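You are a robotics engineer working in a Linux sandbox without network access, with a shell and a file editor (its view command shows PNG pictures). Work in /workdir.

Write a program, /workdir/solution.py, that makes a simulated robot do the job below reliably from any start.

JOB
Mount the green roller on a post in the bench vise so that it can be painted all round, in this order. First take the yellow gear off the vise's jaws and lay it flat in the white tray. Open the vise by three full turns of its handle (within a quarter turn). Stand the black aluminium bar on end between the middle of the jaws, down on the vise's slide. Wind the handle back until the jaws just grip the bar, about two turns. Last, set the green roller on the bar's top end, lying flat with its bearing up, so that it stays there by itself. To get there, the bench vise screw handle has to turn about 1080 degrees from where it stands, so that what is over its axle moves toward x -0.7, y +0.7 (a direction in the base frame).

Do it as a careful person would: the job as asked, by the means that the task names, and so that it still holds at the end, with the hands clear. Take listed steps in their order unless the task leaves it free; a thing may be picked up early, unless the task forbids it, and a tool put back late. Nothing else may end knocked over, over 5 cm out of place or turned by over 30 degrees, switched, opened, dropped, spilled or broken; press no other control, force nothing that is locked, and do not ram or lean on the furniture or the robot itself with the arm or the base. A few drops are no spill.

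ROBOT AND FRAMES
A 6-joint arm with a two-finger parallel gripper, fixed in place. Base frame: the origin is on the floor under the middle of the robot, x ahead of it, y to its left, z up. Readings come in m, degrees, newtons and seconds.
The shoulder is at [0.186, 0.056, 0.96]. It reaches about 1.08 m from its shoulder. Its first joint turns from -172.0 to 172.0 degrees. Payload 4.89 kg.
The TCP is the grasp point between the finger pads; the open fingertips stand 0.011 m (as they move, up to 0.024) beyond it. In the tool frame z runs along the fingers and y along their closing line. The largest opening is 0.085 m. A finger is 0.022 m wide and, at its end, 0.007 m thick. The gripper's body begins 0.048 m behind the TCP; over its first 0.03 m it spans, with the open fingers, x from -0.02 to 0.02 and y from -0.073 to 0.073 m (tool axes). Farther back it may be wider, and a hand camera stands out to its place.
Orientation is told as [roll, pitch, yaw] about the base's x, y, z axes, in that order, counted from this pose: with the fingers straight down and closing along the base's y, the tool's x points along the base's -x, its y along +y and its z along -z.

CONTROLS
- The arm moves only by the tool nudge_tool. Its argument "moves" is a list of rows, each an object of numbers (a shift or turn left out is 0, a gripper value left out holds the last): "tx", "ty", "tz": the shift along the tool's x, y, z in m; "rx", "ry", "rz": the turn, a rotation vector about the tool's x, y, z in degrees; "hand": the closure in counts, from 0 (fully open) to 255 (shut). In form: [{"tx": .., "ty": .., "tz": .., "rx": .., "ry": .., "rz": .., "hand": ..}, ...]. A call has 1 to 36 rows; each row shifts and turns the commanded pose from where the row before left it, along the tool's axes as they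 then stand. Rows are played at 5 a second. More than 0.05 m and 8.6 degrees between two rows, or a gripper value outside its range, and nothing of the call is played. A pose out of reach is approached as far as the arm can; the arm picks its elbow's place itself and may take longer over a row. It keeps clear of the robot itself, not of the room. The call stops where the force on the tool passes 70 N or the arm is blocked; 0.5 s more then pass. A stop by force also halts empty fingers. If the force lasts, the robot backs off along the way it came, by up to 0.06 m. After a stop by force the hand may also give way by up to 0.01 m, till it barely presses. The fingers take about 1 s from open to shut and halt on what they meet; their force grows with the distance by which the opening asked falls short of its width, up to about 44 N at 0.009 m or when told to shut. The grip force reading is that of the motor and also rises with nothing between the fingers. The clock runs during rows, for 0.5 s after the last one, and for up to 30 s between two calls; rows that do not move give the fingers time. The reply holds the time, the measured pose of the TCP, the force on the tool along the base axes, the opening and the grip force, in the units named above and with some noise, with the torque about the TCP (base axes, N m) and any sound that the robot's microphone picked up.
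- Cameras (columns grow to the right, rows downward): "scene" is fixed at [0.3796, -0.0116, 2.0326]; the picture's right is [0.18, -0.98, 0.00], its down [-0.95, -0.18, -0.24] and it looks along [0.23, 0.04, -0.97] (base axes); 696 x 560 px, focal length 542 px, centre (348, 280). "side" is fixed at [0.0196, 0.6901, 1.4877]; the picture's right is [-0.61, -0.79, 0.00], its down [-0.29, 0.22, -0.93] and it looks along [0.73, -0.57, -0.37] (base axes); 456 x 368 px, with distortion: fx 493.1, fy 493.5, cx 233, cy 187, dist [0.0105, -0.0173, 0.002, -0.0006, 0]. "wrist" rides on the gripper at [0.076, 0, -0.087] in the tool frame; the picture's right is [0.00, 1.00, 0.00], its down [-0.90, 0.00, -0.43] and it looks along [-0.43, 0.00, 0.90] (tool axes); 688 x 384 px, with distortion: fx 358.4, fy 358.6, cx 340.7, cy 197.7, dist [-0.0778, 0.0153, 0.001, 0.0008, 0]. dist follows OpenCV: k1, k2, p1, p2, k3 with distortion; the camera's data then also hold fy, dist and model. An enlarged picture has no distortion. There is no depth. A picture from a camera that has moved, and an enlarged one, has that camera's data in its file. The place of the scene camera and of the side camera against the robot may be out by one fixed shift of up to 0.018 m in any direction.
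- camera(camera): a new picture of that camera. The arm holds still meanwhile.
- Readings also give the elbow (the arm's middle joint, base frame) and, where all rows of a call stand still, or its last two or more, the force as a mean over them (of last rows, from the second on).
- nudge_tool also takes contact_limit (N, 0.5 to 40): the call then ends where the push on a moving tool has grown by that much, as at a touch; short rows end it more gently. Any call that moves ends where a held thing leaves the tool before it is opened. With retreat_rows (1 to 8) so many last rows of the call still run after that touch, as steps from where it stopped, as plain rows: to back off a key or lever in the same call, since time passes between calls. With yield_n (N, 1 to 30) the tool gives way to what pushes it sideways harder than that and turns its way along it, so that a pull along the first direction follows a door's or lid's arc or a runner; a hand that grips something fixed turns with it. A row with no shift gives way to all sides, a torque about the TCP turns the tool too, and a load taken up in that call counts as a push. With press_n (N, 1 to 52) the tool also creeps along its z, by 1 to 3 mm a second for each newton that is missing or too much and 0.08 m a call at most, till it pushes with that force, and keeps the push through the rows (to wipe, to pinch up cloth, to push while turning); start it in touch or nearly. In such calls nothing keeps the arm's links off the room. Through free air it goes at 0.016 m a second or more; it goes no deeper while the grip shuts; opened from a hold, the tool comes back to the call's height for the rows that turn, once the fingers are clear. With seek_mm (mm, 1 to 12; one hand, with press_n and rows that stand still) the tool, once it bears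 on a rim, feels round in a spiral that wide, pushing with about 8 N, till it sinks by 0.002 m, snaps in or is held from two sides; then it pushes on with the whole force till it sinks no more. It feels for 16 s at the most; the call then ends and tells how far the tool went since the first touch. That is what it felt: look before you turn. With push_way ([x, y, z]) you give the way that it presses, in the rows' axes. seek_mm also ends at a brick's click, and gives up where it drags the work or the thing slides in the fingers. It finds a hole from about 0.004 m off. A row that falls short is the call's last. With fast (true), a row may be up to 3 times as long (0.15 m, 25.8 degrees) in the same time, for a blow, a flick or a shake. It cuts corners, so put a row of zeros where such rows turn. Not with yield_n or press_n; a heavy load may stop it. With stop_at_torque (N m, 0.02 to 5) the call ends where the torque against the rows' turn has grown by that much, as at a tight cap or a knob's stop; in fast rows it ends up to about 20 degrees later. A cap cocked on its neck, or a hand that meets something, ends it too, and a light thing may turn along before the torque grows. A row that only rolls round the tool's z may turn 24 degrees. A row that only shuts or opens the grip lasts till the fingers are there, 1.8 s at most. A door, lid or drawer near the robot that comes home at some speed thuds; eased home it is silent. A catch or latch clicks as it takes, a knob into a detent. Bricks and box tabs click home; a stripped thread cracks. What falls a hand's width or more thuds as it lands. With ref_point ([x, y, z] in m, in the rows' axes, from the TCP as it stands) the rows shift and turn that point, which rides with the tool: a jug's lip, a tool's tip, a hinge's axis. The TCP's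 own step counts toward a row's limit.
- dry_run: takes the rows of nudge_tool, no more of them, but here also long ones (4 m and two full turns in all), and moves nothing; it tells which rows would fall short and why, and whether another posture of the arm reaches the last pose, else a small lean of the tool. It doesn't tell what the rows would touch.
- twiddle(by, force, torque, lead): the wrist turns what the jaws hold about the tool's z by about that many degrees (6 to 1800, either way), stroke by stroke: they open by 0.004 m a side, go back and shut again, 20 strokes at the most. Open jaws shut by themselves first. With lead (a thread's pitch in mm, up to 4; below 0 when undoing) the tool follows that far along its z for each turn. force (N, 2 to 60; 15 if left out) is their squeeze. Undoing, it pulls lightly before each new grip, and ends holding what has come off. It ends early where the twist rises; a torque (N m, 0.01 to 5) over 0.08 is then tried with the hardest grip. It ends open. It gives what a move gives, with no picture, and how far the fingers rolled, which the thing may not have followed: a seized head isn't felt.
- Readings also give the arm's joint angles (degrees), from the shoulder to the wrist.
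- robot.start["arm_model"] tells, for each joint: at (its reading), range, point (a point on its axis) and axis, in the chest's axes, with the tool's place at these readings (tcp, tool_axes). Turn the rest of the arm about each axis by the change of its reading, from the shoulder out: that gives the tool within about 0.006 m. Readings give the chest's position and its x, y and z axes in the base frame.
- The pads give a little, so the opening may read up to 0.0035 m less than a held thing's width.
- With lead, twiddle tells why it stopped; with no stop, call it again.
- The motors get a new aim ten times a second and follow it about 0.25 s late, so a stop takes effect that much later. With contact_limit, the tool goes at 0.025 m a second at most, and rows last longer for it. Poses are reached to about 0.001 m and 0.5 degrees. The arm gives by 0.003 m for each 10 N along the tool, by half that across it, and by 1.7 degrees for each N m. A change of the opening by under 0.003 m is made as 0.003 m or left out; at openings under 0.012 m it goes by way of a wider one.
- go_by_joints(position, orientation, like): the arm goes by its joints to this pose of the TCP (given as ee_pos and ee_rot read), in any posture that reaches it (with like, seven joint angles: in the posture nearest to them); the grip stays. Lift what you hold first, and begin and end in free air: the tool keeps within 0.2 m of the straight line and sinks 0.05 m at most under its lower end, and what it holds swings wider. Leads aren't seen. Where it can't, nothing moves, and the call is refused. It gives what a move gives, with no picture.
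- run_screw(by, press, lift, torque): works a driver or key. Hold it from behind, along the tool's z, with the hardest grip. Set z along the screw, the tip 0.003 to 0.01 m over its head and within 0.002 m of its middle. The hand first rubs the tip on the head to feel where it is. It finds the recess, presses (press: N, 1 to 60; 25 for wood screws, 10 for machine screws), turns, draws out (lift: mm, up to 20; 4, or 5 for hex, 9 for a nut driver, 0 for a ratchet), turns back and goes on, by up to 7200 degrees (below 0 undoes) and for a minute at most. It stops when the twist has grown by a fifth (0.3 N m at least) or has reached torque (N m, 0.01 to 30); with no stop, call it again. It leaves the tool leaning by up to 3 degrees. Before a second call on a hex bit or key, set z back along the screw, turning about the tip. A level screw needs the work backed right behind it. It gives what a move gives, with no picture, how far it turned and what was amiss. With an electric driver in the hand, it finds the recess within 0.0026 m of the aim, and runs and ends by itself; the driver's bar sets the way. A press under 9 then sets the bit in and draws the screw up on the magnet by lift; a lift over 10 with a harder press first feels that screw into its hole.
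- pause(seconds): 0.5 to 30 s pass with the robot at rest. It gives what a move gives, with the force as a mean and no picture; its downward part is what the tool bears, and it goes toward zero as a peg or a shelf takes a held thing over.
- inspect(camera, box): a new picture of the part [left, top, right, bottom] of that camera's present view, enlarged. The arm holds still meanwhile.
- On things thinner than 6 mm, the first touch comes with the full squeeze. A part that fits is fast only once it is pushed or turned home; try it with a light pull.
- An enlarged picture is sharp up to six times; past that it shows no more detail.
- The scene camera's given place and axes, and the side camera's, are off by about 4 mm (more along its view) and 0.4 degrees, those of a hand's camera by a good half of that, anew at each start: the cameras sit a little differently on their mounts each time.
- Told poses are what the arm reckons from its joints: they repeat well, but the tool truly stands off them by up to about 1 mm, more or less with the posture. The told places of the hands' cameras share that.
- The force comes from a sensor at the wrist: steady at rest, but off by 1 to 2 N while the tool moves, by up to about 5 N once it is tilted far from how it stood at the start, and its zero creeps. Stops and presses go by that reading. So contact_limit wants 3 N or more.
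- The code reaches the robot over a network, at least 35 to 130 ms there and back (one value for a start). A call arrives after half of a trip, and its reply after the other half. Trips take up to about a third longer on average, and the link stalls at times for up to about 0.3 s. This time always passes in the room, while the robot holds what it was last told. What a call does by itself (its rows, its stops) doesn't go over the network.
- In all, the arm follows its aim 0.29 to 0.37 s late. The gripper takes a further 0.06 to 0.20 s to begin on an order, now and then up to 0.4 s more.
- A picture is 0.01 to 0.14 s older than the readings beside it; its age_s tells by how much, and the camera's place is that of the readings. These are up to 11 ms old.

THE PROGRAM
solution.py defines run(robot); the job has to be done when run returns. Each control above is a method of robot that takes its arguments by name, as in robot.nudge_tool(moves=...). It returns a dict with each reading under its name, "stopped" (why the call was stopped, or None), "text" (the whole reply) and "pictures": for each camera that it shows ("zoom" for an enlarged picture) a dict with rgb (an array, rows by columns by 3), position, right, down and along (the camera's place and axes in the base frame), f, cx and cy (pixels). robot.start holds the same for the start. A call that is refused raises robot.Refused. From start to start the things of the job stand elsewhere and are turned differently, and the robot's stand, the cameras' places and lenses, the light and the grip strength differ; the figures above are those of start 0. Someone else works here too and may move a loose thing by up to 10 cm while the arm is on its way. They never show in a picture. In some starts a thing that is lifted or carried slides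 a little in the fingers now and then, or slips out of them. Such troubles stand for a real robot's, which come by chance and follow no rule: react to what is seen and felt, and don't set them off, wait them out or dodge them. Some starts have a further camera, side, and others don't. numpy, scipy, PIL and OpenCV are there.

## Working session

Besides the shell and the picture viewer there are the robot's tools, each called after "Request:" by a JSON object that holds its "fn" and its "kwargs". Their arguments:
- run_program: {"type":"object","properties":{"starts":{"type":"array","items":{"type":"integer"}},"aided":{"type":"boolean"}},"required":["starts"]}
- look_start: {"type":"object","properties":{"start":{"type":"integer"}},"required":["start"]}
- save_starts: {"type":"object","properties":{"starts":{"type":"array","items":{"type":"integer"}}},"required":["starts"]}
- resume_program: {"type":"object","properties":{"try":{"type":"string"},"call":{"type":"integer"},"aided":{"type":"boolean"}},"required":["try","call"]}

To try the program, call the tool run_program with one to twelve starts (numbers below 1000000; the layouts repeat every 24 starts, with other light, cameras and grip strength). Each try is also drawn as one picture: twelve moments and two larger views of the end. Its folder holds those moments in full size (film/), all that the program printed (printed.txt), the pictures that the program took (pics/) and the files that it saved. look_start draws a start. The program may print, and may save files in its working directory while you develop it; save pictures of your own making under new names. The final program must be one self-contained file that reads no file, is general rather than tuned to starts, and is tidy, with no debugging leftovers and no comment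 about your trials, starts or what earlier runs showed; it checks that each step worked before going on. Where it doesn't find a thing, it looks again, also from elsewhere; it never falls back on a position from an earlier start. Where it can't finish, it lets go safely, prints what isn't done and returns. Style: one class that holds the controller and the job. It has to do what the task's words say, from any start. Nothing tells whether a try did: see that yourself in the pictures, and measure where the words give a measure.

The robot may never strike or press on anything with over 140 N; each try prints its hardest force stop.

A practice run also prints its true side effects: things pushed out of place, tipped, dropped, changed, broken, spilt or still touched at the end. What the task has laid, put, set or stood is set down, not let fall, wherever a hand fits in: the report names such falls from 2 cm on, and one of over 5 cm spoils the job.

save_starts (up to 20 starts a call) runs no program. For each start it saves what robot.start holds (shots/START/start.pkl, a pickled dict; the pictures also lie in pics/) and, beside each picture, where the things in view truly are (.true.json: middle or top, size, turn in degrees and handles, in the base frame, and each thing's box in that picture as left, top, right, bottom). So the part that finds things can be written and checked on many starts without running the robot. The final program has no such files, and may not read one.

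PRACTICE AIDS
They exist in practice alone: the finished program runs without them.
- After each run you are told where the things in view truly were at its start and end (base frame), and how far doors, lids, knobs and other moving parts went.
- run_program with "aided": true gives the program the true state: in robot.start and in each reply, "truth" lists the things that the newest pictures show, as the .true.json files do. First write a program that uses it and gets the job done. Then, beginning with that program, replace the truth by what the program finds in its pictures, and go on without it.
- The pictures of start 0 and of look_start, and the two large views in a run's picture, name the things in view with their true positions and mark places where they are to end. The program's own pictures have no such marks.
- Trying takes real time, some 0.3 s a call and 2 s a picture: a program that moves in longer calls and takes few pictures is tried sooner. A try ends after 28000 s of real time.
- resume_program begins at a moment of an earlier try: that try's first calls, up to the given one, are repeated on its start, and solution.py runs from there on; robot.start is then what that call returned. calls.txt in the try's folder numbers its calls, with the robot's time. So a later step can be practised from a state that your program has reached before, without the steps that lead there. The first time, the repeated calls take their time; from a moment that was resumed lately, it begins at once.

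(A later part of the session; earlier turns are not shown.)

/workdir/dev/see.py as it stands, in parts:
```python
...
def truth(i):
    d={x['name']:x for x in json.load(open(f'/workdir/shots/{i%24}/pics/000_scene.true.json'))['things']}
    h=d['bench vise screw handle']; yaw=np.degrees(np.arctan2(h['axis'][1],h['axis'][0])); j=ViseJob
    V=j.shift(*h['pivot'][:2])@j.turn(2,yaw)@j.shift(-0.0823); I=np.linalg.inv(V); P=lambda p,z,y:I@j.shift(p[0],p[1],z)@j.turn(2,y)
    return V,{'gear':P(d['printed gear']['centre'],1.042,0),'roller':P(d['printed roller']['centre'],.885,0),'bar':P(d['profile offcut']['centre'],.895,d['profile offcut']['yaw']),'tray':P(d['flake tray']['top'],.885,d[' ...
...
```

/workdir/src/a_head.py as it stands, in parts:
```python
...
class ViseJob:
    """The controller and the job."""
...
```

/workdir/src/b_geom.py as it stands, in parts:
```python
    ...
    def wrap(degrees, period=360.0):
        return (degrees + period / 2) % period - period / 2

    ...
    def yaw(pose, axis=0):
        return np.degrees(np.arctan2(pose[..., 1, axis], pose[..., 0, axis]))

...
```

```bash
cd /workdir && cat src/c_motion.py src/d_plan.py
```

```text
    # -------------------------------------------------------------------- motion

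    @property
    def opening(self):
        return float(np.clip(self.reading["finger_gap"], 0, self.FULL_OPENING))

    def play(self, poses, **options):
        """Lead the tool through the poses; gives the reason if it was stopped."""
        for first in range(0, len(poses), 36):
            part = np.concatenate([[self.tool], poses[first:first + 36]])
            steps = np.hstack(self.difference(part[:-1], part[1:]))
            rows = [dict(zip(("tx", "ty", "tz", "rx", "ry", "rz"), map(float, step))) for step in steps]
            self.reading = self.robot.nudge_tool(moves=rows, **options)
            if self.reading["stopped"]:
                return self.reading["stopped"]
            move, spin = self.difference(self.tool, part[-1])
            if np.linalg.norm(move) > 0.006 or np.linalg.norm(spin) > 2.5:
                return "the arm fell short"
        return None

    def move(self, *corners, step=0.02, **options):
        return self.play(self.line([self.tool, *corners], step), **options)

    def set_hand(self, opening):
        counts = int(round(255 * (1 - np.clip(opening / self.FULL_OPENING, 0, 1))))
        self.reading = self.robot.nudge_tool(moves=[{"hand": counts}, {"hand": counts}])

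    def joint_path(self, corners, step, turn_step):
        """Joint angles along straight lines in joint space, with short steps of the tool."""
        path = []
        for a, b in zip(corners, corners[1:]):
            poses = self.links(np.linspace(a, b, 21))[-1]
            move, spin = (np.linalg.norm(part, axis=1).max() for part in self.difference(poses[:-1], poses[1:]))
            count = int(20 * max(move / step, spin / turn_step)) + 1
            path.extend(np.linspace(a, b, count + 1)[1:])

    def route(self, goal):
        """Corners in joint space that lead through free air to the goal, found by growing ways from both ends."""
        ends = np.array([self.joints, goal])
        tips = self.links(ends)[-1][:, :3, 3]
        spare = self.clearance(ends, self.opening, self.held) - 0.003
        least_swing = min(2.0, self.off_mast(ends).min() - 1)
        margin = 0.03

        def free(a, b):
            path = self.joint_path([a, b], 0.015, 6.0)
            away = np.linalg.norm(self.links(path)[-1][:, None, :3, 3] - tips, axis=-1)
            needed = np.minimum(margin, (spare + 0.15 * away).min(1))
            return (self.off_mast(path).min() > least_swing
                    and (self.clearance(path, self.opening, self.held) > needed).all())

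        def shorten(corners):
            reach = next(k for k in range(len(corners) - 1, 0, -1) if k == 1 or free(corners[0], corners[k]))
            return [corners[0]] + (shorten(corners[reach:]) if reach < len(corners) - 1 else [corners[-1]])

        if free(*ends):
            return list(ends)
        trees = [[ends[0]]], [[ends[1]]]
        for attempt in range(2000):
            margin = np.interp(attempt, (200, 800), (0.03, 0.01))
            own, other = trees[attempt % 2], trees[1 - attempt % 2]
            via = own[self.random.integers(len(own))][-1]
            via = via + self.random.uniform(0, 0.6) * (other[0][0] - via) - (0, self.random.uniform(0, 20), 0, 0, 0, 0)
            via = via + self.random.normal(0, self.random.uniform(0, min(40, attempt)), 6) * (0.5, 0.5, 1, 1, 1, 1)
            via = np.clip(via, self.JOINT_LOW, self.JOINT_HIGH)
            ways = [min(tree, key=lambda way: np.abs(way[-1] - via).sum()) for tree in trees]
            joined = [free(way[-1], via) for way in ways]
            if all(joined):
                return shorten(ways[0] + [via] + ways[1][::-1])
            for tree, way in itertools.compress(zip(trees, ways), joined):
                tree.append(way + [via])
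        raise RuntimeError("found no free way for the arm")

    def free_path(self, pose):
        """Tool poses that lead through free air to the pose."""
        goal, reached = self.solve_joints(pose)
        if not reached:
            raise RuntimeError("a pose is out of reach")
        return self.links(self.joint_path(self.route(goal), 0.04, 7.5))[-1]

    def travel(self, pose):
        for _ in range(3):
            stopped = self.play(self.free_path(pose))
            if not stopped:
                return
            if "fell short" not in stopped and "left the tool" not in stopped:
                break
        raise RuntimeError(f"the arm did not get through ({stopped})")

    # ------------------------------------------------------------ grips and ways

    def grip_opening(self, name, spare):
        return min(self.width(name) + 2 * spare, self.FULL_OPENING)

    def pinch(self, name, point, heading, tilt, roll=0.0):
        """Tool poses whose pads close round `point` with their lowest corner level with it."""
        tip, lean = self.fingertip(self.width(name)), np.radians(tilt)
        drop = tip * np.cos(lean) + 0.011 * np.abs(np.sin(lean))
        ahead = (tip - 0.005) * np.sin(lean) - 0.006 * np.clip(np.divide(tilt, 45), -1, 1) * np.cos(lean)
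        return (self.shift(*np.moveaxis(point, -1, 0)) @ self.turn(2, heading) @ self.turn(0, roll)
                @ self.shift(-ahead, 0, drop) @ self.attitude(0, tilt))

    def viewpoint(self, pose, point, distance=0.23):
        """Tool poses, turned like `pose`, from which the hand's camera looks at the point."""
        ahead = self.CAMERA_AT + np.multiply.outer(distance, self.CAMERA_AIM)
        return self.shift(*point) @ self.shift(*-pose[..., :3, 3].T) @ pose @ self.shift(*-ahead.T)

    def carry_path(self, start, end, held, spin):
        """A low way for a load between two tool poses, on which it turns by `spin` about the vertical.

        The load goes along a straight line as seen from above, and no higher than it must.
        """
        name, grip = held
        first, last = (start @ grip)[:3, 3], (end @ grip)[:3, 3]
        tip_over = self.difference(start, self.turn(2, -spin) @ end)[1]
        count = int(max(np.linalg.norm(last - first) / 0.02, (abs(spin) + np.linalg.norm(tip_over)) / 6)) + 3
        share = np.linspace(0, 1, count)[:, None]
        poses = np.tile(np.eye(4), (count, 1, 1))
        poses[:, :3, :3] = start[:3, :3] @ Rotation.from_rotvec(share * tip_over, degrees=True).as_matrix()
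        poses = self.turn(2, share[:, 0] * spin) @ poses
        poses[:, :3, 3] = first + share * (last - first) - (poses @ grip)[:, :3, 3]
        beads = np.vstack([self.hand_beads(self.width(name)), self.place(grip, self.thing_beads(name))])
        height = poses[:, 2, 3] + self.rise_needed(self.place(poses, beads), (name,)) + 0.016
        steps = np.abs(np.arange(count) - np.arange(count)[:, None])
        poses[:, 2, 3] = (height - 0.018 * np.maximum(steps - 1, 0)).max(1)
        return poses

    def way(self, start, end, held):
        """The carry path that turns the short way round if it can, else the long way, or None."""
        spin = self.wrap(self.yaw(end, 1) - self.yaw(start, 1))
        lift, opening = self.shift(z=0.004), self.width(held[0])
        for spin in (spin, spin - np.copysign(360, spin))[:1 + (abs(spin) > 60)]:
            path = self.carry_path(start, end, held, spin)
            rise, fall = self.line([path[0], lift @ start], 0.008), self.line([path[-1], lift @ end], 0.008)
            if (self.room_along(path, opening, held) > 0.004 and self.room_along(fall, opening, held) > 0.0003
                    and self.room_along(rise, opening, held, tuple(self.things)) > 0.0003):
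                return path
        return None

    def rate(self, poses, name, spare):
        """The cost of standing at tool poses with the fingers round a thing: infinite if they cannot."""
        opening = self.grip_opening(name, spare)
        room = self.room_at(poses, opening, skip=(name, "bench"))
        fits = room > 0.001
        for lift, needed in ((0.0, 0.0), (0.015, 0.001), (0.035, 0.001)):
            fits[fits] = self.room_at(self.shift(z=lift) @ poses[fits], opening, skip=(name,)) > needed
        cost = 4 * np.exp(-room.clip(0) / 0.004) + self.strain(self.solve_joints(poses)[0])
        return np.where(fits, cost, np.inf)

    def rate_grasps(self, poses, name):
        """The cost of grasps, with that of the look at the thing that goes before."""
        cost = self.rate(poses, name, 0.003)
        fits = np.isfinite(cost)
        views = self.viewpoint(poses[fits], self.things[name][:3, 3])
        fits[fits] = self.room_at(views, self.FULL_OPENING) > 0.010
        steepness = -(poses[:, 2, :3] @ self.CAMERA_AIM)
        return np.where(fits, cost + 3 * (1 - steepness), np.inf)

    def choose(self, name, costs, grasps, releases):
        """The cheapest grasp and release that have a way between them, or None."""
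        wrist_travel = np.abs(self.solve_joints(grasps)[0] - self.solve_joints(releases)[0])[:, 3:].sum(1)
        for index in np.argsort(costs + wrist_travel / 120)[:min(150, np.isfinite(costs).sum())]:
            grasp, release = grasps[index], releases[index]
            if self.way(grasp, release, (name, np.linalg.inv(grasp) @ self.things[name])) is not None:
                return grasp, release
        return None

    def plan_disc(self, name, spots, spot_costs):
        """How to take the gear or the roller so that it can be laid flat at one of the spots."""
        lift = np.array([0, 0, self.GEAR_DISC + 0.001 if name == "gear" else 0.002])
        headings = np.arange(0, 360, 7.5)
        options = []
        for tilt in (-46, -41, -35, -28, -20, -10, 0, 10, 20, 28, 35, 41, 46, 51, 56, 61):
            grasps = self.things[name] @ self.pinch(name, lift, headings, tilt)
            releases = self.pinch(name, spots[:, None] + lift, headings, tilt).reshape(-1, 4, 4)
            take = self.rate_grasps(grasps, name)
            leave = self.rate(releases, name, 0.004) + np.repeat(spot_costs, len(headings))
            i, j = np.array(list(itertools.product(np.argsort(take)[:24:3], np.argsort(leave)[:6]))).T
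            options.append((take[i] + leave[j] + abs(tilt) / 60, grasps[i], releases[j]))
        return self.choose(name, *map(np.concatenate, zip(*options)))

    def spots(self, name):
        """Places for the roller on the post or for the gear in the tray, where those near a wall cost more."""
        if name == "roller":
            return self.post[None], np.zeros(1)
        free = self.TRAY_HALF - self.GEAR_RADIUS - 0.012
        shares = np.array(list(itertools.product((-1, -0.5, 0, 0.5, 1), repeat=2)))
        spots = np.c_[shares * free, np.full(len(shares), self.TRAY_FLOOR)]
        return self.apply(self.things["tray"], spots), 1.5 * (shares ** 2).sum(1)

    def free_spots(self, name):
        """The most open places on the bench for the gear or the roller, and their costs."""
        poses, costs = (part[::24] for part in self.parking_places(name))
        best = np.argsort(costs)[:6]
        return poses[best, :3, 3], costs[best]

    def bar_grasps(self, offsets, tilts, heights, rolls=(0,)):
        """Grasps of the lying bar, the bar's pose for each with x toward its far end, and their costs."""
        bar = self.things["bar"]
        end, facing, offset, tilt, height, roll = np.array(list(itertools.product(
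            (0, 180), (0, 180), offsets, tilts, heights, rolls))).T
        lying = self.shift(*bar[:3, 3]) @ self.turn(2, self.yaw(bar) + end)
        points = (lying @ self.shift(-offset, 0, height - self.BAR_WIDTH / 2))[:, :3, 3]
        poses = self.pinch("bar", points, self.yaw(lying) + facing, tilt, roll)
        return poses, lying, self.rate_grasps(poses, "bar") + 200 * height + np.abs(roll) / 8

    def standing_bar(self, heading):
        """The bar's pose on the slide, its x axis down and its z axis toward `heading`."""
        middle = self.shift(self.jaw_gap / 2, 0, self.SLIDE_Z + self.BAR_LENGTH / 2)
        return middle @ self.turn(2, heading) @ self.turn(1, 90)

    def plan_bar(self):
        """How to take the lying bar by one end so that it can be stood between the jaws."""
        grasps, lying, take = self.bar_grasps((0.032, 0.042), np.arange(-50, 61, 10), (0.002, 0.006))
        options = []
        for heading, across in ((90, 0), (270, 0), (0, 2), (180, 2)):
            releases = self.standing_bar(heading) @ np.linalg.inv(lying) @ grasps
            options.append((take + self.rate(releases, "bar", 0.006) + across, grasps, releases))
        return self.choose("bar", *map(np.concatenate, zip(*options)))

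    def plan_bar_shift(self):
        """How to draw the bar out to an open part of the bench, from where it can be stood up."""
        bar = self.things["bar"]
        grasps, _, take = self.bar_grasps((0.0, 0.025, 0.048), (-30, -15, 0, 15, 30, 45), (0.003, 0.008, 0.012),
                                          (-20, -13, -7, 0, 7, 13, 20))
        goals = [self.shift(x, y, bar[2, 3]) @ self.turn(2, self.yaw(bar) + spin)
                 for x in (-0.30, -0.34, -0.38) for y in (0.0, -0.015) for spin in (0, -25, 25, -50, 50, -75, 75)]
        effort = [np.linalg.norm(move) / 0.1 + abs(spin[2]) / 40
                  for move, spin in (self.difference(bar, goal) for goal in goals)]
        for index in np.argsort(effort):
            goal = goals[index]
            if self.distance(self.place(goal, self.thing_beads("bar")), ("bar", "bench")) < 0.015:
                continue
            self.things["bar"] = goal
            useful = self.plan_bar() is not None
            self.things["bar"] = bar
            releases = goal @ np.linalg.inv(bar) @ grasps
            for best in np.argsort(take)[:min(40, np.isfinite(take).sum()) * useful]:
                track = self.shift(z=0.004) @ self.line([grasps[best], releases[best]], 0.008)
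                if (self.room_along(track, self.BAR_WIDTH, ("bar", np.linalg.inv(grasps[best]) @ bar)) > 0.0005
                        and np.isfinite(self.rate(releases[best:best + 1], "bar", 0.004)[0])):
                    return grasps[best], releases[best]
        return None

    def goals(self, name):
        """The poses in which a thing is where the job wants it, and their costs."""
        if name == "bar":
            return self.standing_bar(np.array([90, 270, 0, 180])), np.array([0, 0, 2, 2])
        spots, costs = self.spots(name)
        spins = self.turn(2, np.arange(0, 360, 7.5))
        return (self.shift(*spots.T)[:, None] @ spins).reshape(-1, 4, 4), np.repeat(costs, len(spins))

    def parking_places(self, name):
        """Poses on the open bench in which a thing can be laid aside, and their costs."""
        x, y, spin = self.grid(np.arange(-0.28, -0.50, -0.03), (-0.01, 0.01, 0.03), range(0, 360, 15))
        poses = self.shift(x, y, self.BENCH_Z + self.BAR_WIDTH / 2 * (name == "bar")) @ self.turn(2, spin)
        room = self.distance(self.place(poses, self.thing_beads(name)), (name, "bench"))
        return poses, np.where(room > 0.01, 10 * np.exp(-room.clip(0) / 0.02), np.inf)

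    def plan_release(self, goals, costs):
        """The way that brings the load to the best of the goals, and the tool's pose there; or None."""
        name, grip = self.held
        releases = goals @ np.linalg.inv(grip)
        move, spin = (np.linalg.norm(part, axis=1) for part in self.difference(self.tool, releases))
        costs = costs + self.rate(releases, name, 0.004) + move / 0.1 + spin / 20
        releases = releases[np.argsort(costs)[:min(60, np.isfinite(costs).sum())]]
        for release in releases:
            path = self.way(self.tool, release, self.held)
            if path is not None:
                return path, release
        for release in releases:
            above = self.way(release, release, self.held)
            if above is not None:
                return self.free_path(above[-1]), release
        return None

    def crank_poses(self, style, angles, back=0.0):
        """Tool poses that put the shut fingertips just through the plane in which the handle turns.

        The style is (heading, sway, tilt, roll); the sway keeps the wrist on a narrower round than the fingers.
        """
        heading, sway, tilt, roll = style
        across, down = np.sin(np.radians(angles)), np.cos(np.radians(angles))
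        attitude = self.attitude(180 + heading - sway * across, tilt) @ self.turn(2, roll)
        crossing = self.shift(self.gap_at(angles) + self.HANDLE_X + back, self.CRANK_RADIUS * across,
                              self.AXLE_Z - self.CRANK_RADIUS * down)
        return crossing @ attitude @ self.shift(z=0.013 / np.abs(attitude[..., 0, 2]) - self.fingertip(0))

    def plan_crank(self):
        """The style, near to square on and far from the arm's limits, in which the fingers go round the axle."""
        styles = np.array(list(itertools.product(range(-48, 49, 8), (0, 10, 20), range(52, 109, 8), (0, 90, -90, 180))))
        angles, backs = np.r_[0:361:15, 720:1081:15], np.repeat((0.0, 0.04), 25)
        rings = self.crank_poses(styles.T[..., None], angles, backs)
        joints, reached = self.solve_joints(rings)
        cost = (np.hypot(styles[:, 0], styles[:, 2] - 76) / 20 + styles[:, 1] / 20 + np.abs(styles[:, 3]) / 300
                + self.strain(joints).max(1))
        for index in np.argsort(np.where(reached.all(1), cost, np.inf))[:reached.all(1).sum()]:
            if self.room_along(rings[index], 0.0, skip=("handle",)) > 0.008:
                return styles[index]
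        raise RuntimeError("the hand cannot go round the handle's axle")
```

```bash
cd /workdir && cat src/f_job.py
```

```text
    # ------------------------------------------------------------------- finding

    def look_at(self, point, name=None, tilt=25, headings=range(0, 360, 15), distance=0.22, roll=None):
        """Look at the point from a new place, with the fingers near that tilt; at 25 the camera looks straight down."""
        heading, lean, distance = self.grid(headings, (0, -10, 10, -20, 20, -35, 33, -50), (distance, distance + 0.06))
        poses = self.viewpoint(self.attitude(heading, tilt + lean), point, distance)
        joints = self.solve_joints(poses)[0]
        cost = np.abs(lean) / 8 + 10 * distance + self.strain(joints) + np.abs(joints - self.joints).sum(1) / 150
        for vantage in self.vantages:
            cost += np.exp(-np.linalg.norm(poses[:, :3, 3] - vantage, axis=1) / 0.03)
        if roll is not None:
            cost += np.abs(joints[:, 5] - roll) / 20
        cost += 10 * ~self.in_sight(poses @ self.shift(*self.CAMERA_AT), np.add(point, (0, 0, 0.02)), name)
        if not self.held and self.opening < self.FULL_OPENING - 0.003:
            self.set_hand(self.FULL_OPENING)
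        cost[self.room_at(poses, self.opening, self.held) < 0.03] = np.inf
        if np.isinf(cost.min()):
            return self.look()
        self.travel(poses[cost.argmin()])
        self.vantages.append(self.tool[:3, 3])
        return self.look()

    def survey(self):
        """Find the vise from afar and measure it from near by; then find the loose things."""
        for aside in (0.12, -0.24, 0.12):
            scene = self.look("scene")
            from_afar, quality = self.spot_vise(scene)
            if quality > self.GOOD_FIT["vise"]:
                break
            self.move(self.tool @ self.shift(y=aside), contact_limit=10)
        else:
            raise RuntimeError("the vise is not to be seen")
        self.vise = from_afar
        self.glimpse(scene)
        views = []
        for roll in np.copysign(1, self.joints[5]) * np.array([110, 0, -110, -55, 55]):
            view = self.look_at((-0.05, 0, 1.0), "gear", 15, distance=0.29, roll=roll)
            pose, quality = self.fit([view], "vise", np.eye(4), (0.005, 0.005, 0, 0, 0, 0.4), self.vise_outline(), 5)
            if quality > self.GOOD_FIT["vise"]:
                self.vise = self.vise @ pose
                views.append(view)
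            if len(views) == 3:
                break
        if len(views) < 2:
            raise RuntimeError("the vise cannot be made out from near by")
        self.calibrate(views)
        self.mounts["scene"] = np.linalg.inv(scene["pose"]) @ self.vise @ np.linalg.inv(from_afar) @ scene["pose"]
        for name in ("bar", "roller", "tray"):
            if name == "tray" or name not in self.things:
                self.find(name)

    def glimpse(self, scene):
        """Note roughly where the loose things lie."""
        for name in ("tray", "gear", "roller", "bar"):
            pose, quality = self.search(name, scene)
            if quality > 0.35:
                self.things[name] = pose

    def places_to_look(self, name):
        """Where a thing was last, where the scene camera sees it, and then all along the bench."""
        if name in self.things:
            yield self.things[name][:3, 3]
        for x, y in ((-0.02, 0.10), (-0.22, 0.0), (-0.42, 0.0), (-0.62, 0.0), (-0.05, -0.04)):
            pose, quality = self.search(name, self.look("scene"))
            if quality > 0.3:
                yield pose[:3, 3]
            yield np.array([x, y, self.BENCH_Z])

    def find(self, name):
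        """Measure from near by where a thing lies."""
        for point in self.places_to_look(name):
            for _ in range(2):
                pose, quality = self.search(name, self.look_at(point, name))
                if quality < self.GOOD_FIT[name]:
                    break
                self.things[name] = pose
                if np.linalg.norm(pose[:3, 3] - point) < 0.05:
                    return pose
                point = pose[:3, 3]
        raise RuntimeError(f"the {name} is not to be found")

    def measure_lie(self, name):
        """Note how a fallen disc lies, which may lean or be upside down, and where it has pushed its neighbours."""
        level = self.things[name]
        views = [self.look_at(level[:3, 3], name, 0, range(side, side + 61, 15)) for side in (0, 120, 240)]
        for other in {"bar", "roller"} - {name}:
            if np.linalg.norm((self.things[other] - level)[:3, 3]) < 0.12:
                del self.things[name]
                pose, quality = self.search(other, views[0])
                self.things[name] = level
                if quality > self.GOOD_FIT[other] and np.linalg.norm((self.things[other] - pose)[:3, 3]) < 0.06:
                    self.things[other] = pose
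        rim = self.fit(views, name, level @ self.shift(z=0.005), (0.003, 0.003, 0.005, 10, 10, 0))[0]
        rim = rim @ self.shift(z=self.disc(name)[1])
        middle = self.apply(rim, self.grid(*[np.arange(-0.006, 0.007, 0.0015)] * 2, [self.GEAR_HEIGHT]).T)
        shows_hole = np.nanmedian([np.ptp(self.sample(view, "bar", middle)) for view in views]) > 1
        if name == "gear":
            self.gear_on_hub = not shows_hole
        elif not shows_hole:
            raise RuntimeError("the roller lies upside down")
        pose = rim @ self.shift(z=-self.disc(name)[1])
        lies_level = pose[2, 2] > np.cos(np.radians(10.5)) and abs(pose[2, 3] - level[2, 3]) < 0.005
        self.things[name] = self.shift(*pose[:2, 3], level[2, 3]) if lies_level else pose

    def has_moved(self, name):
        """Whether a thing no longer shows at its place to the hand's camera, where that stands now."""
        view, noted = self.look(), self.things[name]
        pose, quality = self.refine(name, [view], noted)
        if quality < self.GOOD_FIT[name] and (quality < 0.25 or self.search(name, view)[1] > quality + 0.15):
            return True
        move, spin = self.difference(noted, pose)
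        return np.linalg.norm(move) > (0.008 if name == "tray" else 0.005) or np.linalg.norm(spin) > 5

    def has_slid(self):
        """Whether the load has slid or turned between the pads; if so, its new seat is noted."""
        name, grip = self.held
        seen = self.measure_load(self.look())
        move, spin = self.difference(self.tool @ grip, seen)
        move[1] = spin[0] = spin[2] = 0
        if np.linalg.norm(move) < 0.0035 and abs(spin[1]) < (1.5 if name == "bar" else 5):
            return False
        self.held = name, grip @ self.motion(move, spin)
        return True

    # ------------------------------------------------------------------ handling

    def widest(self, pose, name):
        """The opening, wide if there is room, with which the fingers come down round a thing or leave it."""
        for spare in (0.012, 0.008, 0.005):
            opening = self.grip_opening(name, spare)
            if self.room_along(self.shift(z=np.array([0.002, 0.015, 0.035])) @ pose, opening, skip=(name,)) > 0.002:
                return opening
        return self.grip_opening(name, 0.003)

    def rise(self):
        self.move(self.shift(z=0.04) @ self.tool, step=0.01)

    def plan_transfer(self, name):
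        """A grasp, the way for the load, the tool's pose at its end, and whether that is the thing's goal."""
        direct = self.plan_bar() if name == "bar" else self.plan_disc(name, *self.spots(name))
        plan = direct or (name in self.upset and name != "bar" and self.plan_disc(name, *self.free_spots(name)))
        if plan:
            grasp, release = plan
            held = name, np.linalg.inv(grasp) @ self.things[name]
            return grasp, self.way(grasp, release, held), release, bool(direct)
        plan = name == "bar" and self.plan_bar_shift()
        if plan:
            return plan[0], self.shift(z=0.004) @ self.line(plan, 0.008), plan[1], False
        raise RuntimeError(f"the arm cannot bring the {name} from where it lies to its place")

    def take(self, name):
        """Find a thing and grip it; gives the rest of what `plan_transfer` gives."""
        last_place = np.full(3, np.inf)
        for _ in range(6):
            place = self.find(name)[:3, 3]
            lay_still, last_place = np.linalg.norm(place - last_place) < 0.003, place
            if name in self.upset and name != "bar":
                self.measure_lie(name)
            grasp, *rest = self.plan_transfer(name)
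            opening = self.widest(grasp, name)
            self.set_hand(opening)
            self.travel(self.shift(z=0.035) @ grasp)
            if not lay_still and self.has_moved(name):
                continue
            self.move(grasp, step=0.005, contact_limit=8)
            if np.linalg.norm((self.tool - grasp)[:3, 3]) < 0.004:
                self.set_hand(0)
                if abs(self.opening - self.width(name)) < 0.005:
                    spin = 0 if name == "bar" else self.yaw(np.linalg.inv(self.things[name]) @ grasp, 1) - 90
                    self.held = name, np.linalg.inv(grasp) @ self.things[name] @ self.turn(2, spin)
                    self.upset.discard(name)
                    return rest
                self.set_hand(opening)
            self.upset.add(name)
            self.rise()
        raise RuntimeError(f"the fingers get no hold of the {name}")

    def has_lost_load(self):
        """Whether the load has slipped out; if so, it is noted as lying below the hand, and the hand rises."""
        name, grip = self.held
        if self.opening > self.width(name) - 0.007 and "left the tool" not in (self.reading["stopped"] or ""):
            return False
        self.things[name] = self.shift(*(self.tool @ grip)[:2, 3], self.BENCH_Z)
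        self.held = None
        self.upset.add(name)
        self.reading = self.robot.pause(seconds=1.5)
        self.rise()
        return True

    def lower(self, release, tolerance):
        """Lower the load till it rests on something; whether that is near the height that was meant."""
        if self.tool[2, 3] > release[2, 3] + 0.008:
            self.move(self.shift(z=0.006) @ release, step=0.005, contact_limit=5)
            if self.has_lost_load():
                return False
        height = np.inf
        for _ in range(8):
            touched = self.move(self.shift(z=-0.008) @ release, step=0.0008, contact_limit=3.5)
            if self.has_lost_load() or not touched:
                return False
            before, height = height, self.tool[2, 3] - release[2, 3]
            if height < 0.001 or before - height < 0.0008:
                return height < tolerance
        return False

    def let_go(self):
        name, grip = self.held
        self.things[name], self.held = self.tool @ grip, None
        self.set_hand(self.widest(self.tool, name))
        self.rise()

    def deliver(self, path, release, to_goal):
        """Bring the load along the path and set it down, minding slides; whether it was set down at its goal."""
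        name = self.held[0]
        for attempt in range(8):
            stopped = self.move(path[0], step=0.012) or self.play(path[1:])
            if self.has_lost_load():
                return False
            if name == "gear":
                astray = to_goal and attempt == 0 and self.has_moved("tray")
                if astray:
                    self.find("tray")
            else:
                astray = to_goal and self.has_slid()
            if not stopped and not astray:
                onto_post = to_goal and name == "roller"
                if self.lower(release, 0.006 if onto_post else 0.018) and not (onto_post and self.has_slid()):
                    self.let_go()
                    return to_goal
                if not self.held:
                    return False
                self.move(path[-1], step=0.012)
                if name == "gear":
                    self.find("tray")
            plan = to_goal and attempt < 5 and self.plan_release(*self.goals(name))
            to_goal = bool(plan)
            plan = plan or self.plan_release(*self.parking_places(name))
            if not plan:
                break
            path, release = plan
        raise RuntimeError(f"the {name} cannot be set down")

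    def bring(self, name, is_placed):
        """Take a thing to its goal, and again if it slips out on the way or does not stay there."""
        for _ in range(10):
            if self.deliver(*self.take(name)) and is_placed():
                return
        raise RuntimeError(f"the {name} does not stay in its place")

    # ---------------------------------------------------------------- the handle

    def wind(self, end):
        """Push the handle round to the angle with the shut fingers, which stay at it."""
        sense = np.sign(end - self.handle_angle)
        first, last = self.handle_angle - 25 * sense, end - self.FINGER_LAG * sense
        angles = np.linspace(first, last, int(abs(last - first) / 10) + 2)
        self.set_hand(0)
        self.travel(self.crank_poses(self.style, first, 0.04))
        stopped = (self.move(self.crank_poses(self.style, first), step=0.005, contact_limit=8)
                   or self.play(self.crank_poses(self.style, angles[1:])))
        if stopped:
            raise RuntimeError(f"the handle cannot be wound ({stopped})")
        self.handle_angle = end

    def leave_handle(self, sense):
        angle = self.handle_angle - (self.FINGER_LAG + 8) * sense
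        self.move(self.crank_poses(self.style, angle), self.crank_poses(self.style, angle, 0.04))

    def push_on_handle(self, angle):
        """Close the vise to the angle; gives the force on the fingers as they rest there."""
        self.play(self.crank_poses(self.style, np.full(5, angle + self.FINGER_LAG)))
        self.handle_angle = angle
        return self.vise[:3, :3].T @ self.reading["contact_force"]

    def look_at_gap(self):
        return self.measure_gap(self.look_at((self.jaw_gap / 2, 0, self.JAW_Z)))

    # ------------------------------------------------------------------- the job

    def gear_lies_in_tray(self):
        gear = self.find("gear")
        if self.has_moved("tray"):
            self.find("tray")
        return self.in_tray(gear[None, :3, 3])[0]

    def clear_jaws(self):
        self.bring("gear", self.gear_lies_in_tray)

    def open_vise(self):
        self.style, gap = self.plan_crank(), self.look_at_gap()
        for _ in range(3):
            sense = np.sign(1080 - self.handle_angle)
            self.wind(1080)
            self.leave_handle(sense)
            turned = 360 * (self.look_at_gap() - gap) / self.PITCH
            if abs(turned - 1080) < 150:
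                return
            self.handle_angle = turned
        raise RuntimeError("the jaws do not follow the handle")

    def bar_stands(self):
        """Whether the bar is seen to stand on the slide between the middle of the jaws; its place is noted."""
        for tilt in (-5, -25):
            view = self.look_at((self.jaw_gap / 2, 0, self.JAW_Z), "bar", tilt, (82, 90, 98, 262, 270, 278))
            pose, quality = self.measure_post(view)
            if quality > 0.2:
                self.things["bar"], self.post = pose, pose[:3, 3] + (0, 0, self.BAR_LENGTH / 2)
                return True
        return False

    def stand_bar(self):
        self.bring("bar", self.bar_stands)

    def close_vise(self):
        touch = 360 * (self.BAR_WIDTH - self.first_gap) / self.PITCH
        self.wind(touch + 66)
        idle = np.median([self.push_on_handle(touch + ahead) for ahead in (60, 52, 44, 36, 28)], 0)
        pushes = [0.0, 0.0]
        for ahead in range(20, -101, -6):
            pushes.append((self.push_on_handle(touch + ahead) - idle) @ self.turn(0, touch + ahead)[:3, 1])
            gripped = pushes[-1] > 7 or (ahead < -24 and np.mean(pushes[-3:]) > 2)
            if gripped:
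                break
        self.leave_handle(-1)
        if not gripped or not self.bar_stands():
            raise RuntimeError("the jaws do not grip the bar")

    def mount_roller(self):
        self.bring("roller", lambda: np.linalg.norm(self.find("roller")[:3, 3] - self.post) < 0.009)

    def withdraw(self):
        """Set down what is still held, and take the hand away."""
        if self.held:
            plan = self.plan_release(*self.parking_places(self.held[0]))
            if plan:
                self.deliver(*plan, False)
        if self.held:
            self.move(self.shift(z=-0.3) @ self.tool, step=0.004, contact_limit=5)
            self.let_go()
        self.move(self.tool @ self.shift(z=-0.04), contact_limit=10)

    def run(self):
        steps = [("find the vise and the things", self.survey),
                 ("lay the gear in the tray", self.clear_jaws),
                 ("open the vise by three turns", self.open_vise),
                 ("stand the bar between the jaws", self.stand_bar),
                 ("wind the jaws onto the bar", self.close_vise),
                 ("set the roller on the bar", self.mount_roller)]
        try:
            while steps:
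                steps[0][1]()
                steps.pop(0)
            print("The roller is mounted on the bar.")
        except (RuntimeError, self.robot.Refused) as trouble:
            print(f"Stopped: {trouble}. Not done: {'; '.join(words for words, _ in steps)}.")
        try:
            self.withdraw()
        except (RuntimeError, self.robot.Refused) as trouble:
            print(f"The hand could not withdraw: {trouble}.")


def run(robot):
    ViseJob(robot).run()
```

```bash
cd /workdir && cat dev/logwrap.py dev/see.py dev/replay.py dev/pics.py dev/brief.py drop.sh dev/ed.py; ls dev; ls runs/031_start128 runs/031_start128/pics
```

```text
# ---- development logging
def run(robot):
    import traceback, time, functools
    np.set_printoptions(precision=4, suppress=True, linewidth=200)
    f = open('log.txt', 'w'); depth = [0]
    def short(j, x):
        if isinstance(x, np.ndarray):
            if x.shape == (4, 4): return f"P{(1000*x[:3,3]).round(1)} y{j.yaw(x):.0f} t{np.degrees(np.arccos(np.clip(abs(x[2,2]),0,1))):.1f}"
            return str(x) if x.size < 8 else f"arr{x.shape}"
        if isinstance(x, dict): return x.get('camera', 'dict')
        if isinstance(x, (list, tuple)): return '(' + ', '.join(short(j, y) for y in x[:6]) + ')'
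        if isinstance(x, float): return f"{x:.4g}"
        return 'fn' if callable(x) else str(x)[:45]
    class Counting:
        n = 0
        def __getattr__(s, k):
            v = getattr(robot, k)
            if k in ('nudge_tool', 'camera', 'pause', 'inspect'):
                def call(**kw):
                    Counting.n += 1; r = v(**kw)
                    if r.get('stopped'): print('  ' * depth[0], f"#{Counting.n} STOP", r['stopped'][:70], np.round(r['contact_force'], 1), r['finger_gap'], file=f)
                    if k != 'camera' and 'truth' in r: Counting.truth = r['truth']
                    return r
                return call
            return v
    def wrap(name):
        inner = getattr(ViseJob, name)
        def outer(j, *a, **k):
            t = time.process_time(); depth[0] += 1; extra = ''
            try: r = inner(j, *a, **k)
            finally: depth[0] -= 1
            if name == 'refine' and depth[0] and job.in_search: return r
            if name in ('has_slid', 'take') and j.held: extra = f"grip {(1000*j.held[1][:3,3]).round(1)} load {short(j, j.tool @ j.held[1])} gap {j.opening:.4f} {j.reading['finger_force']}N"
            if name in ('calibrate',): extra = f"vise {short(j, j.vise)} {j.yaw(j.vise):.2f} mount {j.difference(np.eye(4), j.mounts['wrist'])}"
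            if name in ('lower',): extra = f"dz {1000*(j.tool[2,3]-a[0][2,3]):.1f}"
            if name == 'push_on_handle': extra = f'ang {a[0]:.0f}'
            if name in ('bar_stands',): extra = f"post {j.post}"
            if name in ('look_at',): extra = f"tool {short(j, j.tool)}"
            if name in ('has_lost_load',) and not r: return r
            print('  ' * depth[0], f"#{Counting.n} [{j.reading['time']:.0f}] {name}", *[short(j, x) for x in a if not isinstance(x, (dict, list)) and name not in ('deliver','plan_release','push_on_handle','wind')], '->', short(j, r), extra, f"({time.process_time()-t:.1f}s)", file=f, flush=True)
            return r
        setattr(ViseJob, name, outer)
    search = ViseJob.search
    def search2(j, *a):
        j.in_search = True
        try: return search(j, *a)
        finally: j.in_search = False
    ViseJob.search = search2; ViseJob.in_search = False
    for name in ('spot_vise calibrate search refine look_at find has_moved has_slid plan_transfer take has_lost_load lower deliver '
                 'plan_release plan_crank wind push_on_handle look_at_gap bar_stands measure_post').split(): wrap(name)
    job = ViseJob(Counting())
    try: job.run()
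    except Exception: traceback.print_exc(file=f); print(traceback.format_exc()[-400:])
    f.close()
import pickle,json,sys,time,glob,os
src=''.join(open(f'/workdir/src/{n}.py').read() for n in ('a_head','b_geom','c_motion','d_plan','e_see','f_job'))
exec(src)
from PIL import Image
np.set_printoptions(precision=4,suppress=True,linewidth=200)
class Rb:
    def camera(s,camera): return {'pictures':{camera:s.pic}}
def truth(i):
    d={x['name']:x for x in json.load(open(f'/workdir/shots/{i%24}/pics/000_scene.true.json'))['things']}
    h=d['bench vise screw handle']; yaw=np.degrees(np.arctan2(h['axis'][1],h['axis'][0])); j=ViseJob
    V=j.shift(*h['pivot'][:2])@j.turn(2,yaw)@j.shift(-0.0823); I=np.linalg.inv(V); P=lambda p,z,y:I@j.shift(p[0],p[1],z)@j.turn(2,y)
    return V,{'gear':P(d['printed gear']['centre'],1.042,0),'roller':P(d['printed roller']['centre'],.885,0),'bar':P(d['profile offcut']['centre'],.895,d['profile offcut']['yaw']),'tray':P(d['flake tray']['top'],.885,d['flake tray']['yaw']+90)}
def job(i):
    r=Rb(); r.start=pickle.load(open(f'/workdir/shots/{i}/start.pkl','rb')); r.pic=r.start['pictures']['scene']; return ViseJob(r)
def wrist(j,path,gap=.085):
    c=json.load(open(path.replace('.png','.json'))); c['rgb']=np.array(Image.open(path).convert('RGB')); j.robot.pic=c
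    r,dn,al,p=(np.array(c[k]) for k in ('right','down','along','position'))
    z=-0.431*dn+0.902*al; z/=np.linalg.norm(z); R=np.c_[np.cross(r,z),r,z]
    j.reading=dict(j.reading,ee_pos=p-R@j.CAMERA_AT,ee_rot=Rotation.from_matrix(R@np.diag([-1,1,-1])).as_euler('xyz',degrees=True),finger_gap=gap)
    return j.look()
def err(j,a,b,period=360): return np.r_[1000*(a[:3,3]-b[:3,3]),j.wrap(j.yaw(a)-j.yaw(b),period)].round(1)
def draw(j,view,rows,scale=1):
    im=np.array(view['rgb']).copy(); im[np.isnan(view['maps']['vise'])]//=2
    for p in j.project(view,rows): cv2.circle(im,(int(p[0]*8),int(p[1]*8)),6,(255,0,0),-1,cv2.LINE_AA,3)
    return cv2.resize(im,None,fx=scale,fy=scale,interpolation=cv2.INTER_AREA)
SHOTS=sorted(int(os.path.basename(d)) for d in glob.glob('/workdir/shots/*'))
def calibrated(run):
    i=int(run.split('start')[1]); j=job(i); T,th=truth(i); V,q=j.spot_vise(j.look('scene')); j.vise=V
    fs=sorted(glob.glob(run+'/pics/*_wrist.png')); vs=[wrist(j,f) for f in fs[2:5]]
    j.vise=V@j.spot_vise(vs[0])[0]; j.calibrate(vs); return j,T,th,fs,vs
import sys,re; sys.path.insert(0,'/workdir/dev')
from see import *
def setup(run):
    i=int(run.split('start')[1]); j=job(i%24); L=open(f'runs/{run}/log.txt').read()
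    m=re.search(r'calibrate -> (\S+) vise P\[\s*(\S+)\s+(\S+).*t0.0 (\S+) mount \(array\((.*?)\), array\((.*?)\)\)',L)
    j.vise=j.shift(float(m[2])/1000,float(m[3])/1000)@j.turn(2,float(m[4])); j.mounts['wrist']=j.motion(np.array(eval(m[5])),np.array(eval(m[6])))
    fs=sorted(glob.glob(f'runs/{run}/pics/*_wrist.png'))[1:]
    return j,L,fs
def near(j,fs,p):
    best=[]
    for f in fs:
        c=json.load(open(f.replace('.png','.json')))
        r,dn,al,pp=(np.array(c[k]) for k in ('right','down','along','position'))
        z=-0.431*dn+0.902*al; z/=np.linalg.norm(z); R=np.c_[np.cross(r,z),r,z]
        best.append(np.linalg.norm(j.apply(np.linalg.inv(j.vise),[pp-R@j.CAMERA_AT])[0]-p))
    return fs[int(np.argmin(best))]
if __name__=='__main__':
  ims=[]
  for run in ('016_start3','016_start10','016_start5','016_start1'):
    j,L,fs=setup(run)
    for m in re.finditer(r'look_at \((\S+), 0, 1.042\) bar .*tool P\[\s*(\S+)\s+(\S+)\s+(\S+?)\s*\].*\n.*post \[\s*(\S+)\s+(\S+)',L):
        f=near(j,fs,np.array([float(m[k]) for k in (2,3,4)])/1000); v=wrist(j,f)
        j.handle_angle=(2*float(m[1])-.016)/.004*360
        pose=j.shift(float(m[5])-j.jaw_gap/2,float(m[6]))@j.standing_bar(90)
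        o=j.outline('bar',v,pose); im=draw(j,v,j.apply(pose,o[:,:3]))
        c=j.project(v,pose[None,:3,3]+(0,0,.03))[0].astype(int)
        ims.append(cv2.resize(np.pad(im,((100,100),(0,0),(0,0)))[c[1]+20:c[1]+180,c[0]-75:c[0]+75],None,fx=2,fy=2))
  Image.fromarray(np.vstack([np.hstack(ims[:4]),np.hstack(ims[4:])])).save('v/a.png')
import glob,re,sys,numpy as np,cv2
from PIL import Image
def timeline(run):
    ts=[float(l.split()[1]) for l in open(f'/workdir/runs/{run}/calls.txt') if l.split()[-1]=='camera']
    fs=[f for f in sorted(glob.glob(f'/workdir/runs/{run}/pics/*.png'),key=lambda f:int(f.split('/')[-1].split('_')[0])) if '/000_' not in f]
    return list(zip(ts,fs))
def at(run,t,cam='wrist'): return min((x for x in timeline(run) if cam in x[1].split('/')[-1]),key=lambda x:abs(x[0]-t))[1]
def crops(items,out='/workdir/v/a.png',cols=4,box=(48,348,194,494),scale=1):
    ims=[]
    for f,label in items:
        im=np.array(Image.open(f).convert('RGB'))[box[0]:box[1],box[2]:box[3]].copy(); im=cv2.resize(im,None,fx=scale,fy=scale,interpolation=cv2.INTER_AREA)
        cv2.putText(im,label,(3,14),0,.45,(255,0,0),1); ims.append(im)
    while len(ims)%cols: ims.append(0*ims[0])
    Image.fromarray(np.vstack([np.hstack(ims[k:k+cols]) for k in range(0,len(ims),cols)])).save(out)
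import sys,re,glob
sys.path.insert(0,'/workdir/dev')
from see import *
for run in sorted(glob.glob(f'/workdir/runs/{sys.argv[1]}_start*'),key=lambda r:int(r.split('start')[1])):
    i=int(run.split('start')[1]); L=open(run+'/log.txt').read().split('\n'); T=truth(i)[0]; out=[f'== {i}']
    push=[]
    for l in L:
        m=re.search(r'calibrate -> (\S+) vise P\[\s*(\S+)\s+(\S+).*t0.0 (\S+)',l)
        if m: out.append(f"cal {float(m[1]):.2f} err {float(m[2])-1000*T[0,3]:.1f},{float(m[3])-1000*T[1,3]:.1f},{ViseJob.wrap(float(m[4])-ViseJob.yaw(T)):.1f}")
        m=re.search(r'push_on_handle -> \[(.*)\] ang (\S+)',l)
        if m: push.append([*map(float,m[1].split()),float(m[2])])
        m=re.search(r'measure_post .*, (\S+)\)',l)
        if m: out.append(f'post{float(m[1]):.2f}')
        m=re.search(r'look_at_gap -> (\S+)',l)
        if m: out.append(f'gap{1000*float(m[1]):.1f}')
        m=re.search(r'has_moved (\w+) -> True',l)
        if m: out.append('MOVED-'+m[1])
        if 'has_slid -> True' in l: out.append('slid')
        m=re.search(r'#(\d+).*has_lost_load -> True',l)
        if m: out.append('LOST#'+m[1])
        m=re.search(r'lower .*-> (\w+) dz (\S+)',l)
        if m: out.append(f'dz{m[2]}'+('' if m[1]=='True' else '!'))
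        m=re.search(r'take (\w+) ->',l)
        if m: out.append('|'+m[1])
        if 'STOP' in l and 'changed by as much' not in l and 'left the tool' not in l: out.append('['+l.strip()[:70]+']')
        if 'bar_stands -> False' in l: out.append('NOTSTANDING')
    if push:
        push=np.array(push); push=((push[:,:3]-np.median(push[:5,:3],0))*ViseJob.turn(0,push[:,3])[:,:3,1]).sum(1)[5:]
    print(*out, '\n     push',*np.round(push,1))
#!/bin/bash
cd /workdir; ./build.sh dev; echo -e "\nSEED, DROPS = $1, dict(gear=$2, bar=$3, roller=$4)" >> solution.py; cat dev/droptest.py >> solution.py
def sub(f,a,b):
    f='/workdir/src/'+f+'.py'; s=open(f).read(); assert s.count(a)==1,(f,a,s.count(a)); open(f,'w').write(s.replace(a,b))
def swap(f,start,end,new):
    f='/workdir/src/'+f+'.py'; s=open(f).read(); assert s.count(start)==1 and s.count(end)==1,(s.count(start),s.count(end))
    open(f,'w').write(s[:s.index(start)]+new+s[s.index(end):])
both.sh
boxes.py
brief.py
chk.py
cr.py
dims.py
droptest.py
e1.py
e2.py
ed.py
fake.py
helper.py
inhand.py
inhand2.py
job_aided.py
job_slide.py
kin.py
kin_only.py
lay.py
logwrap.py
offl.py
ov.py
pics.py
plans.py
probe1.py
replay.py
rt.py
s3.py
see.py
sheet.py
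show.py
t.py
t2.py
t_scene.py
t_wrist.py
traybench.py
tri.py
vis.py
runs/031_start128:
calls.txt
film
film.png
log.txt
pics
printed.txt
solution.py

runs/031_start128/pics:
000_scene.json
000_scene.png
000_side.json
000_side.png
000_wrist.json
000_wrist.png
001_scene.json
001_scene.png
004_wrist.json
004_wrist.png
006_wrist.json
006_wrist.png
009_wrist.json
009_wrist.png
012_wrist.json
012_wrist.png
015_wrist.json
015_wrist.png
019_wrist.json
019_wrist.png
025_wrist.json
025_wrist.png
034_wrist.json
034_wrist.png
035_wrist.json
035_wrist.png
038_wrist.json
038_wrist.png
054_wrist.json
054_wrist.png
058_wrist.json
058_wrist.png
059_scene.json
059_scene.png
061_wrist.json
061_wrist.png
066_wrist.json
066_wrist.png
069_wrist.json
069_wrist.png
084_wrist.json
084_wrist.png
088_wrist.json
088_wrist.png
094_wrist.json
094_wrist.png
103_wrist.json
103_wrist.png
133_wrist.json
133_wrist.png
135_wrist.json
135_wrist.png
138_wrist.json
138_wrist.png
144_wrist.json
144_wrist.png
147_wrist.json
147_wrist.png
152_wrist.json
152_wrist.png
```

```bash
cd /workdir && grep -n "bar" runs/030_start113/log.txt | cut -c1-190 | head -60; cat runs/030_start113/printed.txt; ls runs/030_start113
```

```text
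5: #1 [0] search bar -> (P[-239.6  -24.   895. ] y-7 t0.0, 0.6531)  (1.3s)
36:     #42 [112] look_at [-0.2396 -0.024   0.895 ] bar -> wrist tool P[-215.    -9.  1004.8] y-150 t25.0 (0.1s)
37:     #42 [112] search bar -> (P[-237.4  -26.8  895. ] y174 t0.0, 0.8726)  (1.4s)
38:   #42 [112] find bar -> P[-237.4  -26.8  895. ] y174 t0.0  (1.5s)
39:   #42 [112] plan_transfer bar -> (P[-279.2  -22.7  910.7] y-6 t0.0, arr(32, 4, 4), P[  14.   -15.7 1067. ] y-156 t90.0, True)  (0.3s)
40:     #45 [121] refine bar P[-237.4  -26.8  895. ] y174 t0.0 -> (P[-247.   -29.9  895. ] y173 t0.0, 0.009562)  (0.3s)
41:   #45 [121] has_moved bar -> True  (0.4s)
42:     #48 [125] look_at [-0.2374 -0.0268  0.895 ] bar -> wrist tool P[-264.1  -42.1 1004.3] y30 t25.3 (0.1s)
43:     #48 [125] search bar -> (P[-205.8   41.9  895. ] y174 t0.0, 0.3868)  (1.1s)
44:     #50 [127] look_at [-0.2058  0.0419  0.895 ] bar -> wrist tool P[-231.    26.6 1002.5] y30 t24.8 (0.1s)
45:     #50 [127] search bar -> (P[-204.8   51.8  895. ] y174 t0.0, 0.3682)  (1.1s)
46:     #51 [127] search bar -> (P[-692.7  -91.6  895. ] y86 t0.0, 0)  (1.1s)
47:     #53 [134] look_at [-0.02   0.1    0.885] bar -> wrist tool P[ -20.4  100.  1057.3] y75 t15.0 (0.1s)
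48:     #53 [134] search bar -> (P[ 47.7 210.7 895. ] y91 t0.0, 0.402)  (0.9s)
49:     #55 [136] look_at [0.0477 0.2107 0.895 ] bar -> wrist tool P[  18.2  160.1 1057. ] y60 t35.1 (0.1s)
50:     #55 [136] search bar -> (P[ 55.6 137.8 895. ] y90 t0.0, 0)  (0.6s)
51:     #56 [136] search bar -> (P[-215.5   73.1  895. ] y-6 t0.0, 0)  (1.3s)
52:     #58 [142] look_at [-0.22   0.     0.885] bar -> wrist tool P[-235.2  -26.4  992.4] y60 t25.3 (0.1s)
53:     #58 [142] search bar -> (P[-205.6   51.5  895. ] y174 t0.0, 0.3131)  (1.1s)
54:     #59 [142] search bar -> (P[-229.3   74.6  895. ] y-6 t0.0, 0)  (1.3s)
55:     #61 [147] look_at [-0.42   0.     0.885] bar -> wrist tool P[-420.   -30.2  994.7] y90 t24.6 (0.1s)
56:     #61 [147] search bar -> (P[-609.1   68.5  895. ] y0 t0.0, 0.6593)  (1.0s)
57:     #63 [151] look_at [-0.6091  0.0685  0.895 ] bar -> wrist tool P[-578.6  -43.3 1020.3] y105 t58.2 (0.1s)
58:     #63 [151] search bar -> (P[-867.4   85.3  895. ] y2 t0.0, 0)  (1.1s)
59:     #64 [151] search bar -> (P[-216.8   73.5  895. ] y-6 t0.0, 0)  (1.3s)
60:     #66 [155] look_at [-0.62   0.     0.885] bar -> wrist tool P[-587.1  -57.3  977.3] y120 t45.1 (0.1s)
61:     #66 [155] search bar -> (P[-753.3   63.6  895. ] y0 t0.0, 0.3219)  (1.2s)
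62:     #67 [155] search bar -> (P[-218.2   73.6  895. ] y-6 t0.0, 0)  (1.4s)
63:     #69 [163] look_at [-0.05  -0.04   0.885] bar -> wrist tool P[-62.5 -87.9 989.1] y75 t35.4 (0.1s)
64:     #69 [163] search bar -> (P[-218.8   11.6  895. ] y-180 t0.0, 0)  (0.8s)
Stopped: the bar is not to be found. Not done: stand the bar between the jaws; wind the jaws onto the bar; set the roller on the bar.
calls.txt
film.png
log.txt
printed.txt
solution.py
```

```bash
cd /workdir && for r in runs/0{28,29,30,31}_start*; do echo -n "$r: "; grep -E "search bar" $r/log.txt | sed -E 's/.*-> \((P\[[^]]*\]) y(-?[0-9]+) t[0-9.]+, ([-0-9.e]+)\).*/\3/' | tr '\n' ' ' | cut -c1-150; echo; done; python3 - <<'E'
import sys; sys.path.insert(0,'dev')
from see import *
for i in range(24):
    V,t=truth(i); print(i,(1000*t['bar'][:2,3]).round(0),round(float(ViseJob.wrap(ViseJob.yaw(t['bar']),180))),(1000*t['roller'][:2,3]).round(0),(1000*t['tray'][:2,3]).round(0))
E
```

```text
runs/028_start103: 0.6315 0.9035 

runs/028_start104: 0.4067 0.6115 0.905 

runs/028_start105: 0.554 0.7962 

runs/028_start106: 0.5517 

runs/028_start107: 0.558 

runs/028_start108: 0.7251 0.7846 0.791 0.8717 

runs/028_start109: 0.8138 

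runs/028_start98: 0.7026 

runs/029_start105: 0.554 0.79 0.6701 0.895 

runs/029_start106: 0.5517 0.643 0.8467 0.823 0.8477 0.372 0 0.5857 0.5613 0.7806 

runs/029_start107: 0.558 0.8351 

runs/029_start109: 0.8138 0.7968 

runs/029_start110: 0.4374 0.7393 0.9089 

runs/029_start111: 0.8343 0.8565 

runs/029_start112: 0.4679 0.7736 0.8619 0.7597 0.8966 

runs/029_start98: 0.7027 0.8552 

runs/030_start113: 0.6531 0.8726 0.3868 0.3682 0 0.402 0 0 0.3131 0 0.6593 0 0 0.3219 0 0 

runs/030_start114: 0.6255 0.8066 0.7901 0.8426 

runs/030_start116: 0.7598 0.7566 

runs/030_start117: 0.8443 0.9309 

runs/030_start118: 0.6997 0.8588 

runs/030_start119: 0.5453 0.8433 

runs/030_start120: 0.6818 0.9027 

runs/030_start121: 0.4736 0.8485 0.7961 0.8239 

runs/030_start122: 0.6733 0.913 

runs/030_start123: 0.7156 0.8724 0.7929 0.7856 0.7724 

runs/030_start124: 0.5803 0.8528 

runs/030_start125: 0.7514 0.9273 0.8606 0.9407 0.8552 

runs/031_start113: 0.6531 0.8787 

runs/031_start123: 0.7156 0.8753 

runs/031_start126: 0.8708 0.86 

runs/031_start127: 0.8603 0.9322 0.8536 0.9109 

runs/031_start128: 0.653 0.1754 0.3849 0.5398 0.4004 0.5882 0.9062 

runs/031_start129: 0.5517 0.7449 0.9098 0.8928 

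0 [-367.  -10.] -27 [-487.    5.] [-606.   10.]
1 [-264.   18.] -42 [-487.    5.] [-607.   10.]
2 [-302.    3.] -13 [-487.    5.] [-691.    3.]
3 [-288.   11.] 16 [-487.    5.] [-621.   -3.]
4 [-276.    8.] -81 [-487.    5.] [-698.    4.]
5 [-397.   20.] -70 [-487.    5.] [-607.   10.]
6 [-384.  -22.] 15 [-487.    5.] [-650.    3.]
7 [-355.  -33.] -20 [-487.    5.] [-601.    5.]
8 [-248.   52.] 4 [-487.    5.] [-607.   10.]
9 [-359.   51.] -10 [-487.    5.] [-630.   16.]
10 [-379.   47.] 14 [-487.    5.] [-607.    9.]
11 [-290.   11.] -59 [-487.    5.] [-609.   -1.]
12 [-249.   29.] -34 [-487.    5.] [-607.   10.]
13 [-300.  -13.] 40 [-487.    5.] [-606.   10.]
14 [-322.   41.] -31 [-487.    5.] [-606.   10.]
15 [-251.  -15.] 37 [-487.    5.] [-607.   10.]
16 [-257.   26.] 47 [-487.    5.] [-675.   -9.]
17 [-238.  -25.] -6 [-487.    5.] [-607.   10.]
18 [-247.  -11.] 43 [-487.    5.] [-607.   10.]
19 [-362.  -19.] 41 [-487.    5.] [-691.    1.]
20 [-337.  -20.] 42 [-487.    5.] [-625.   -7.]
21 [-246.  -23.] -32 [-487.    5.] [-597.    2.]
22 [-344.   31.] 16 [-487.    5.] [-607.   10.]
23 [-272.   38.] 8 [-487.    5.] [-607.   10.]
```

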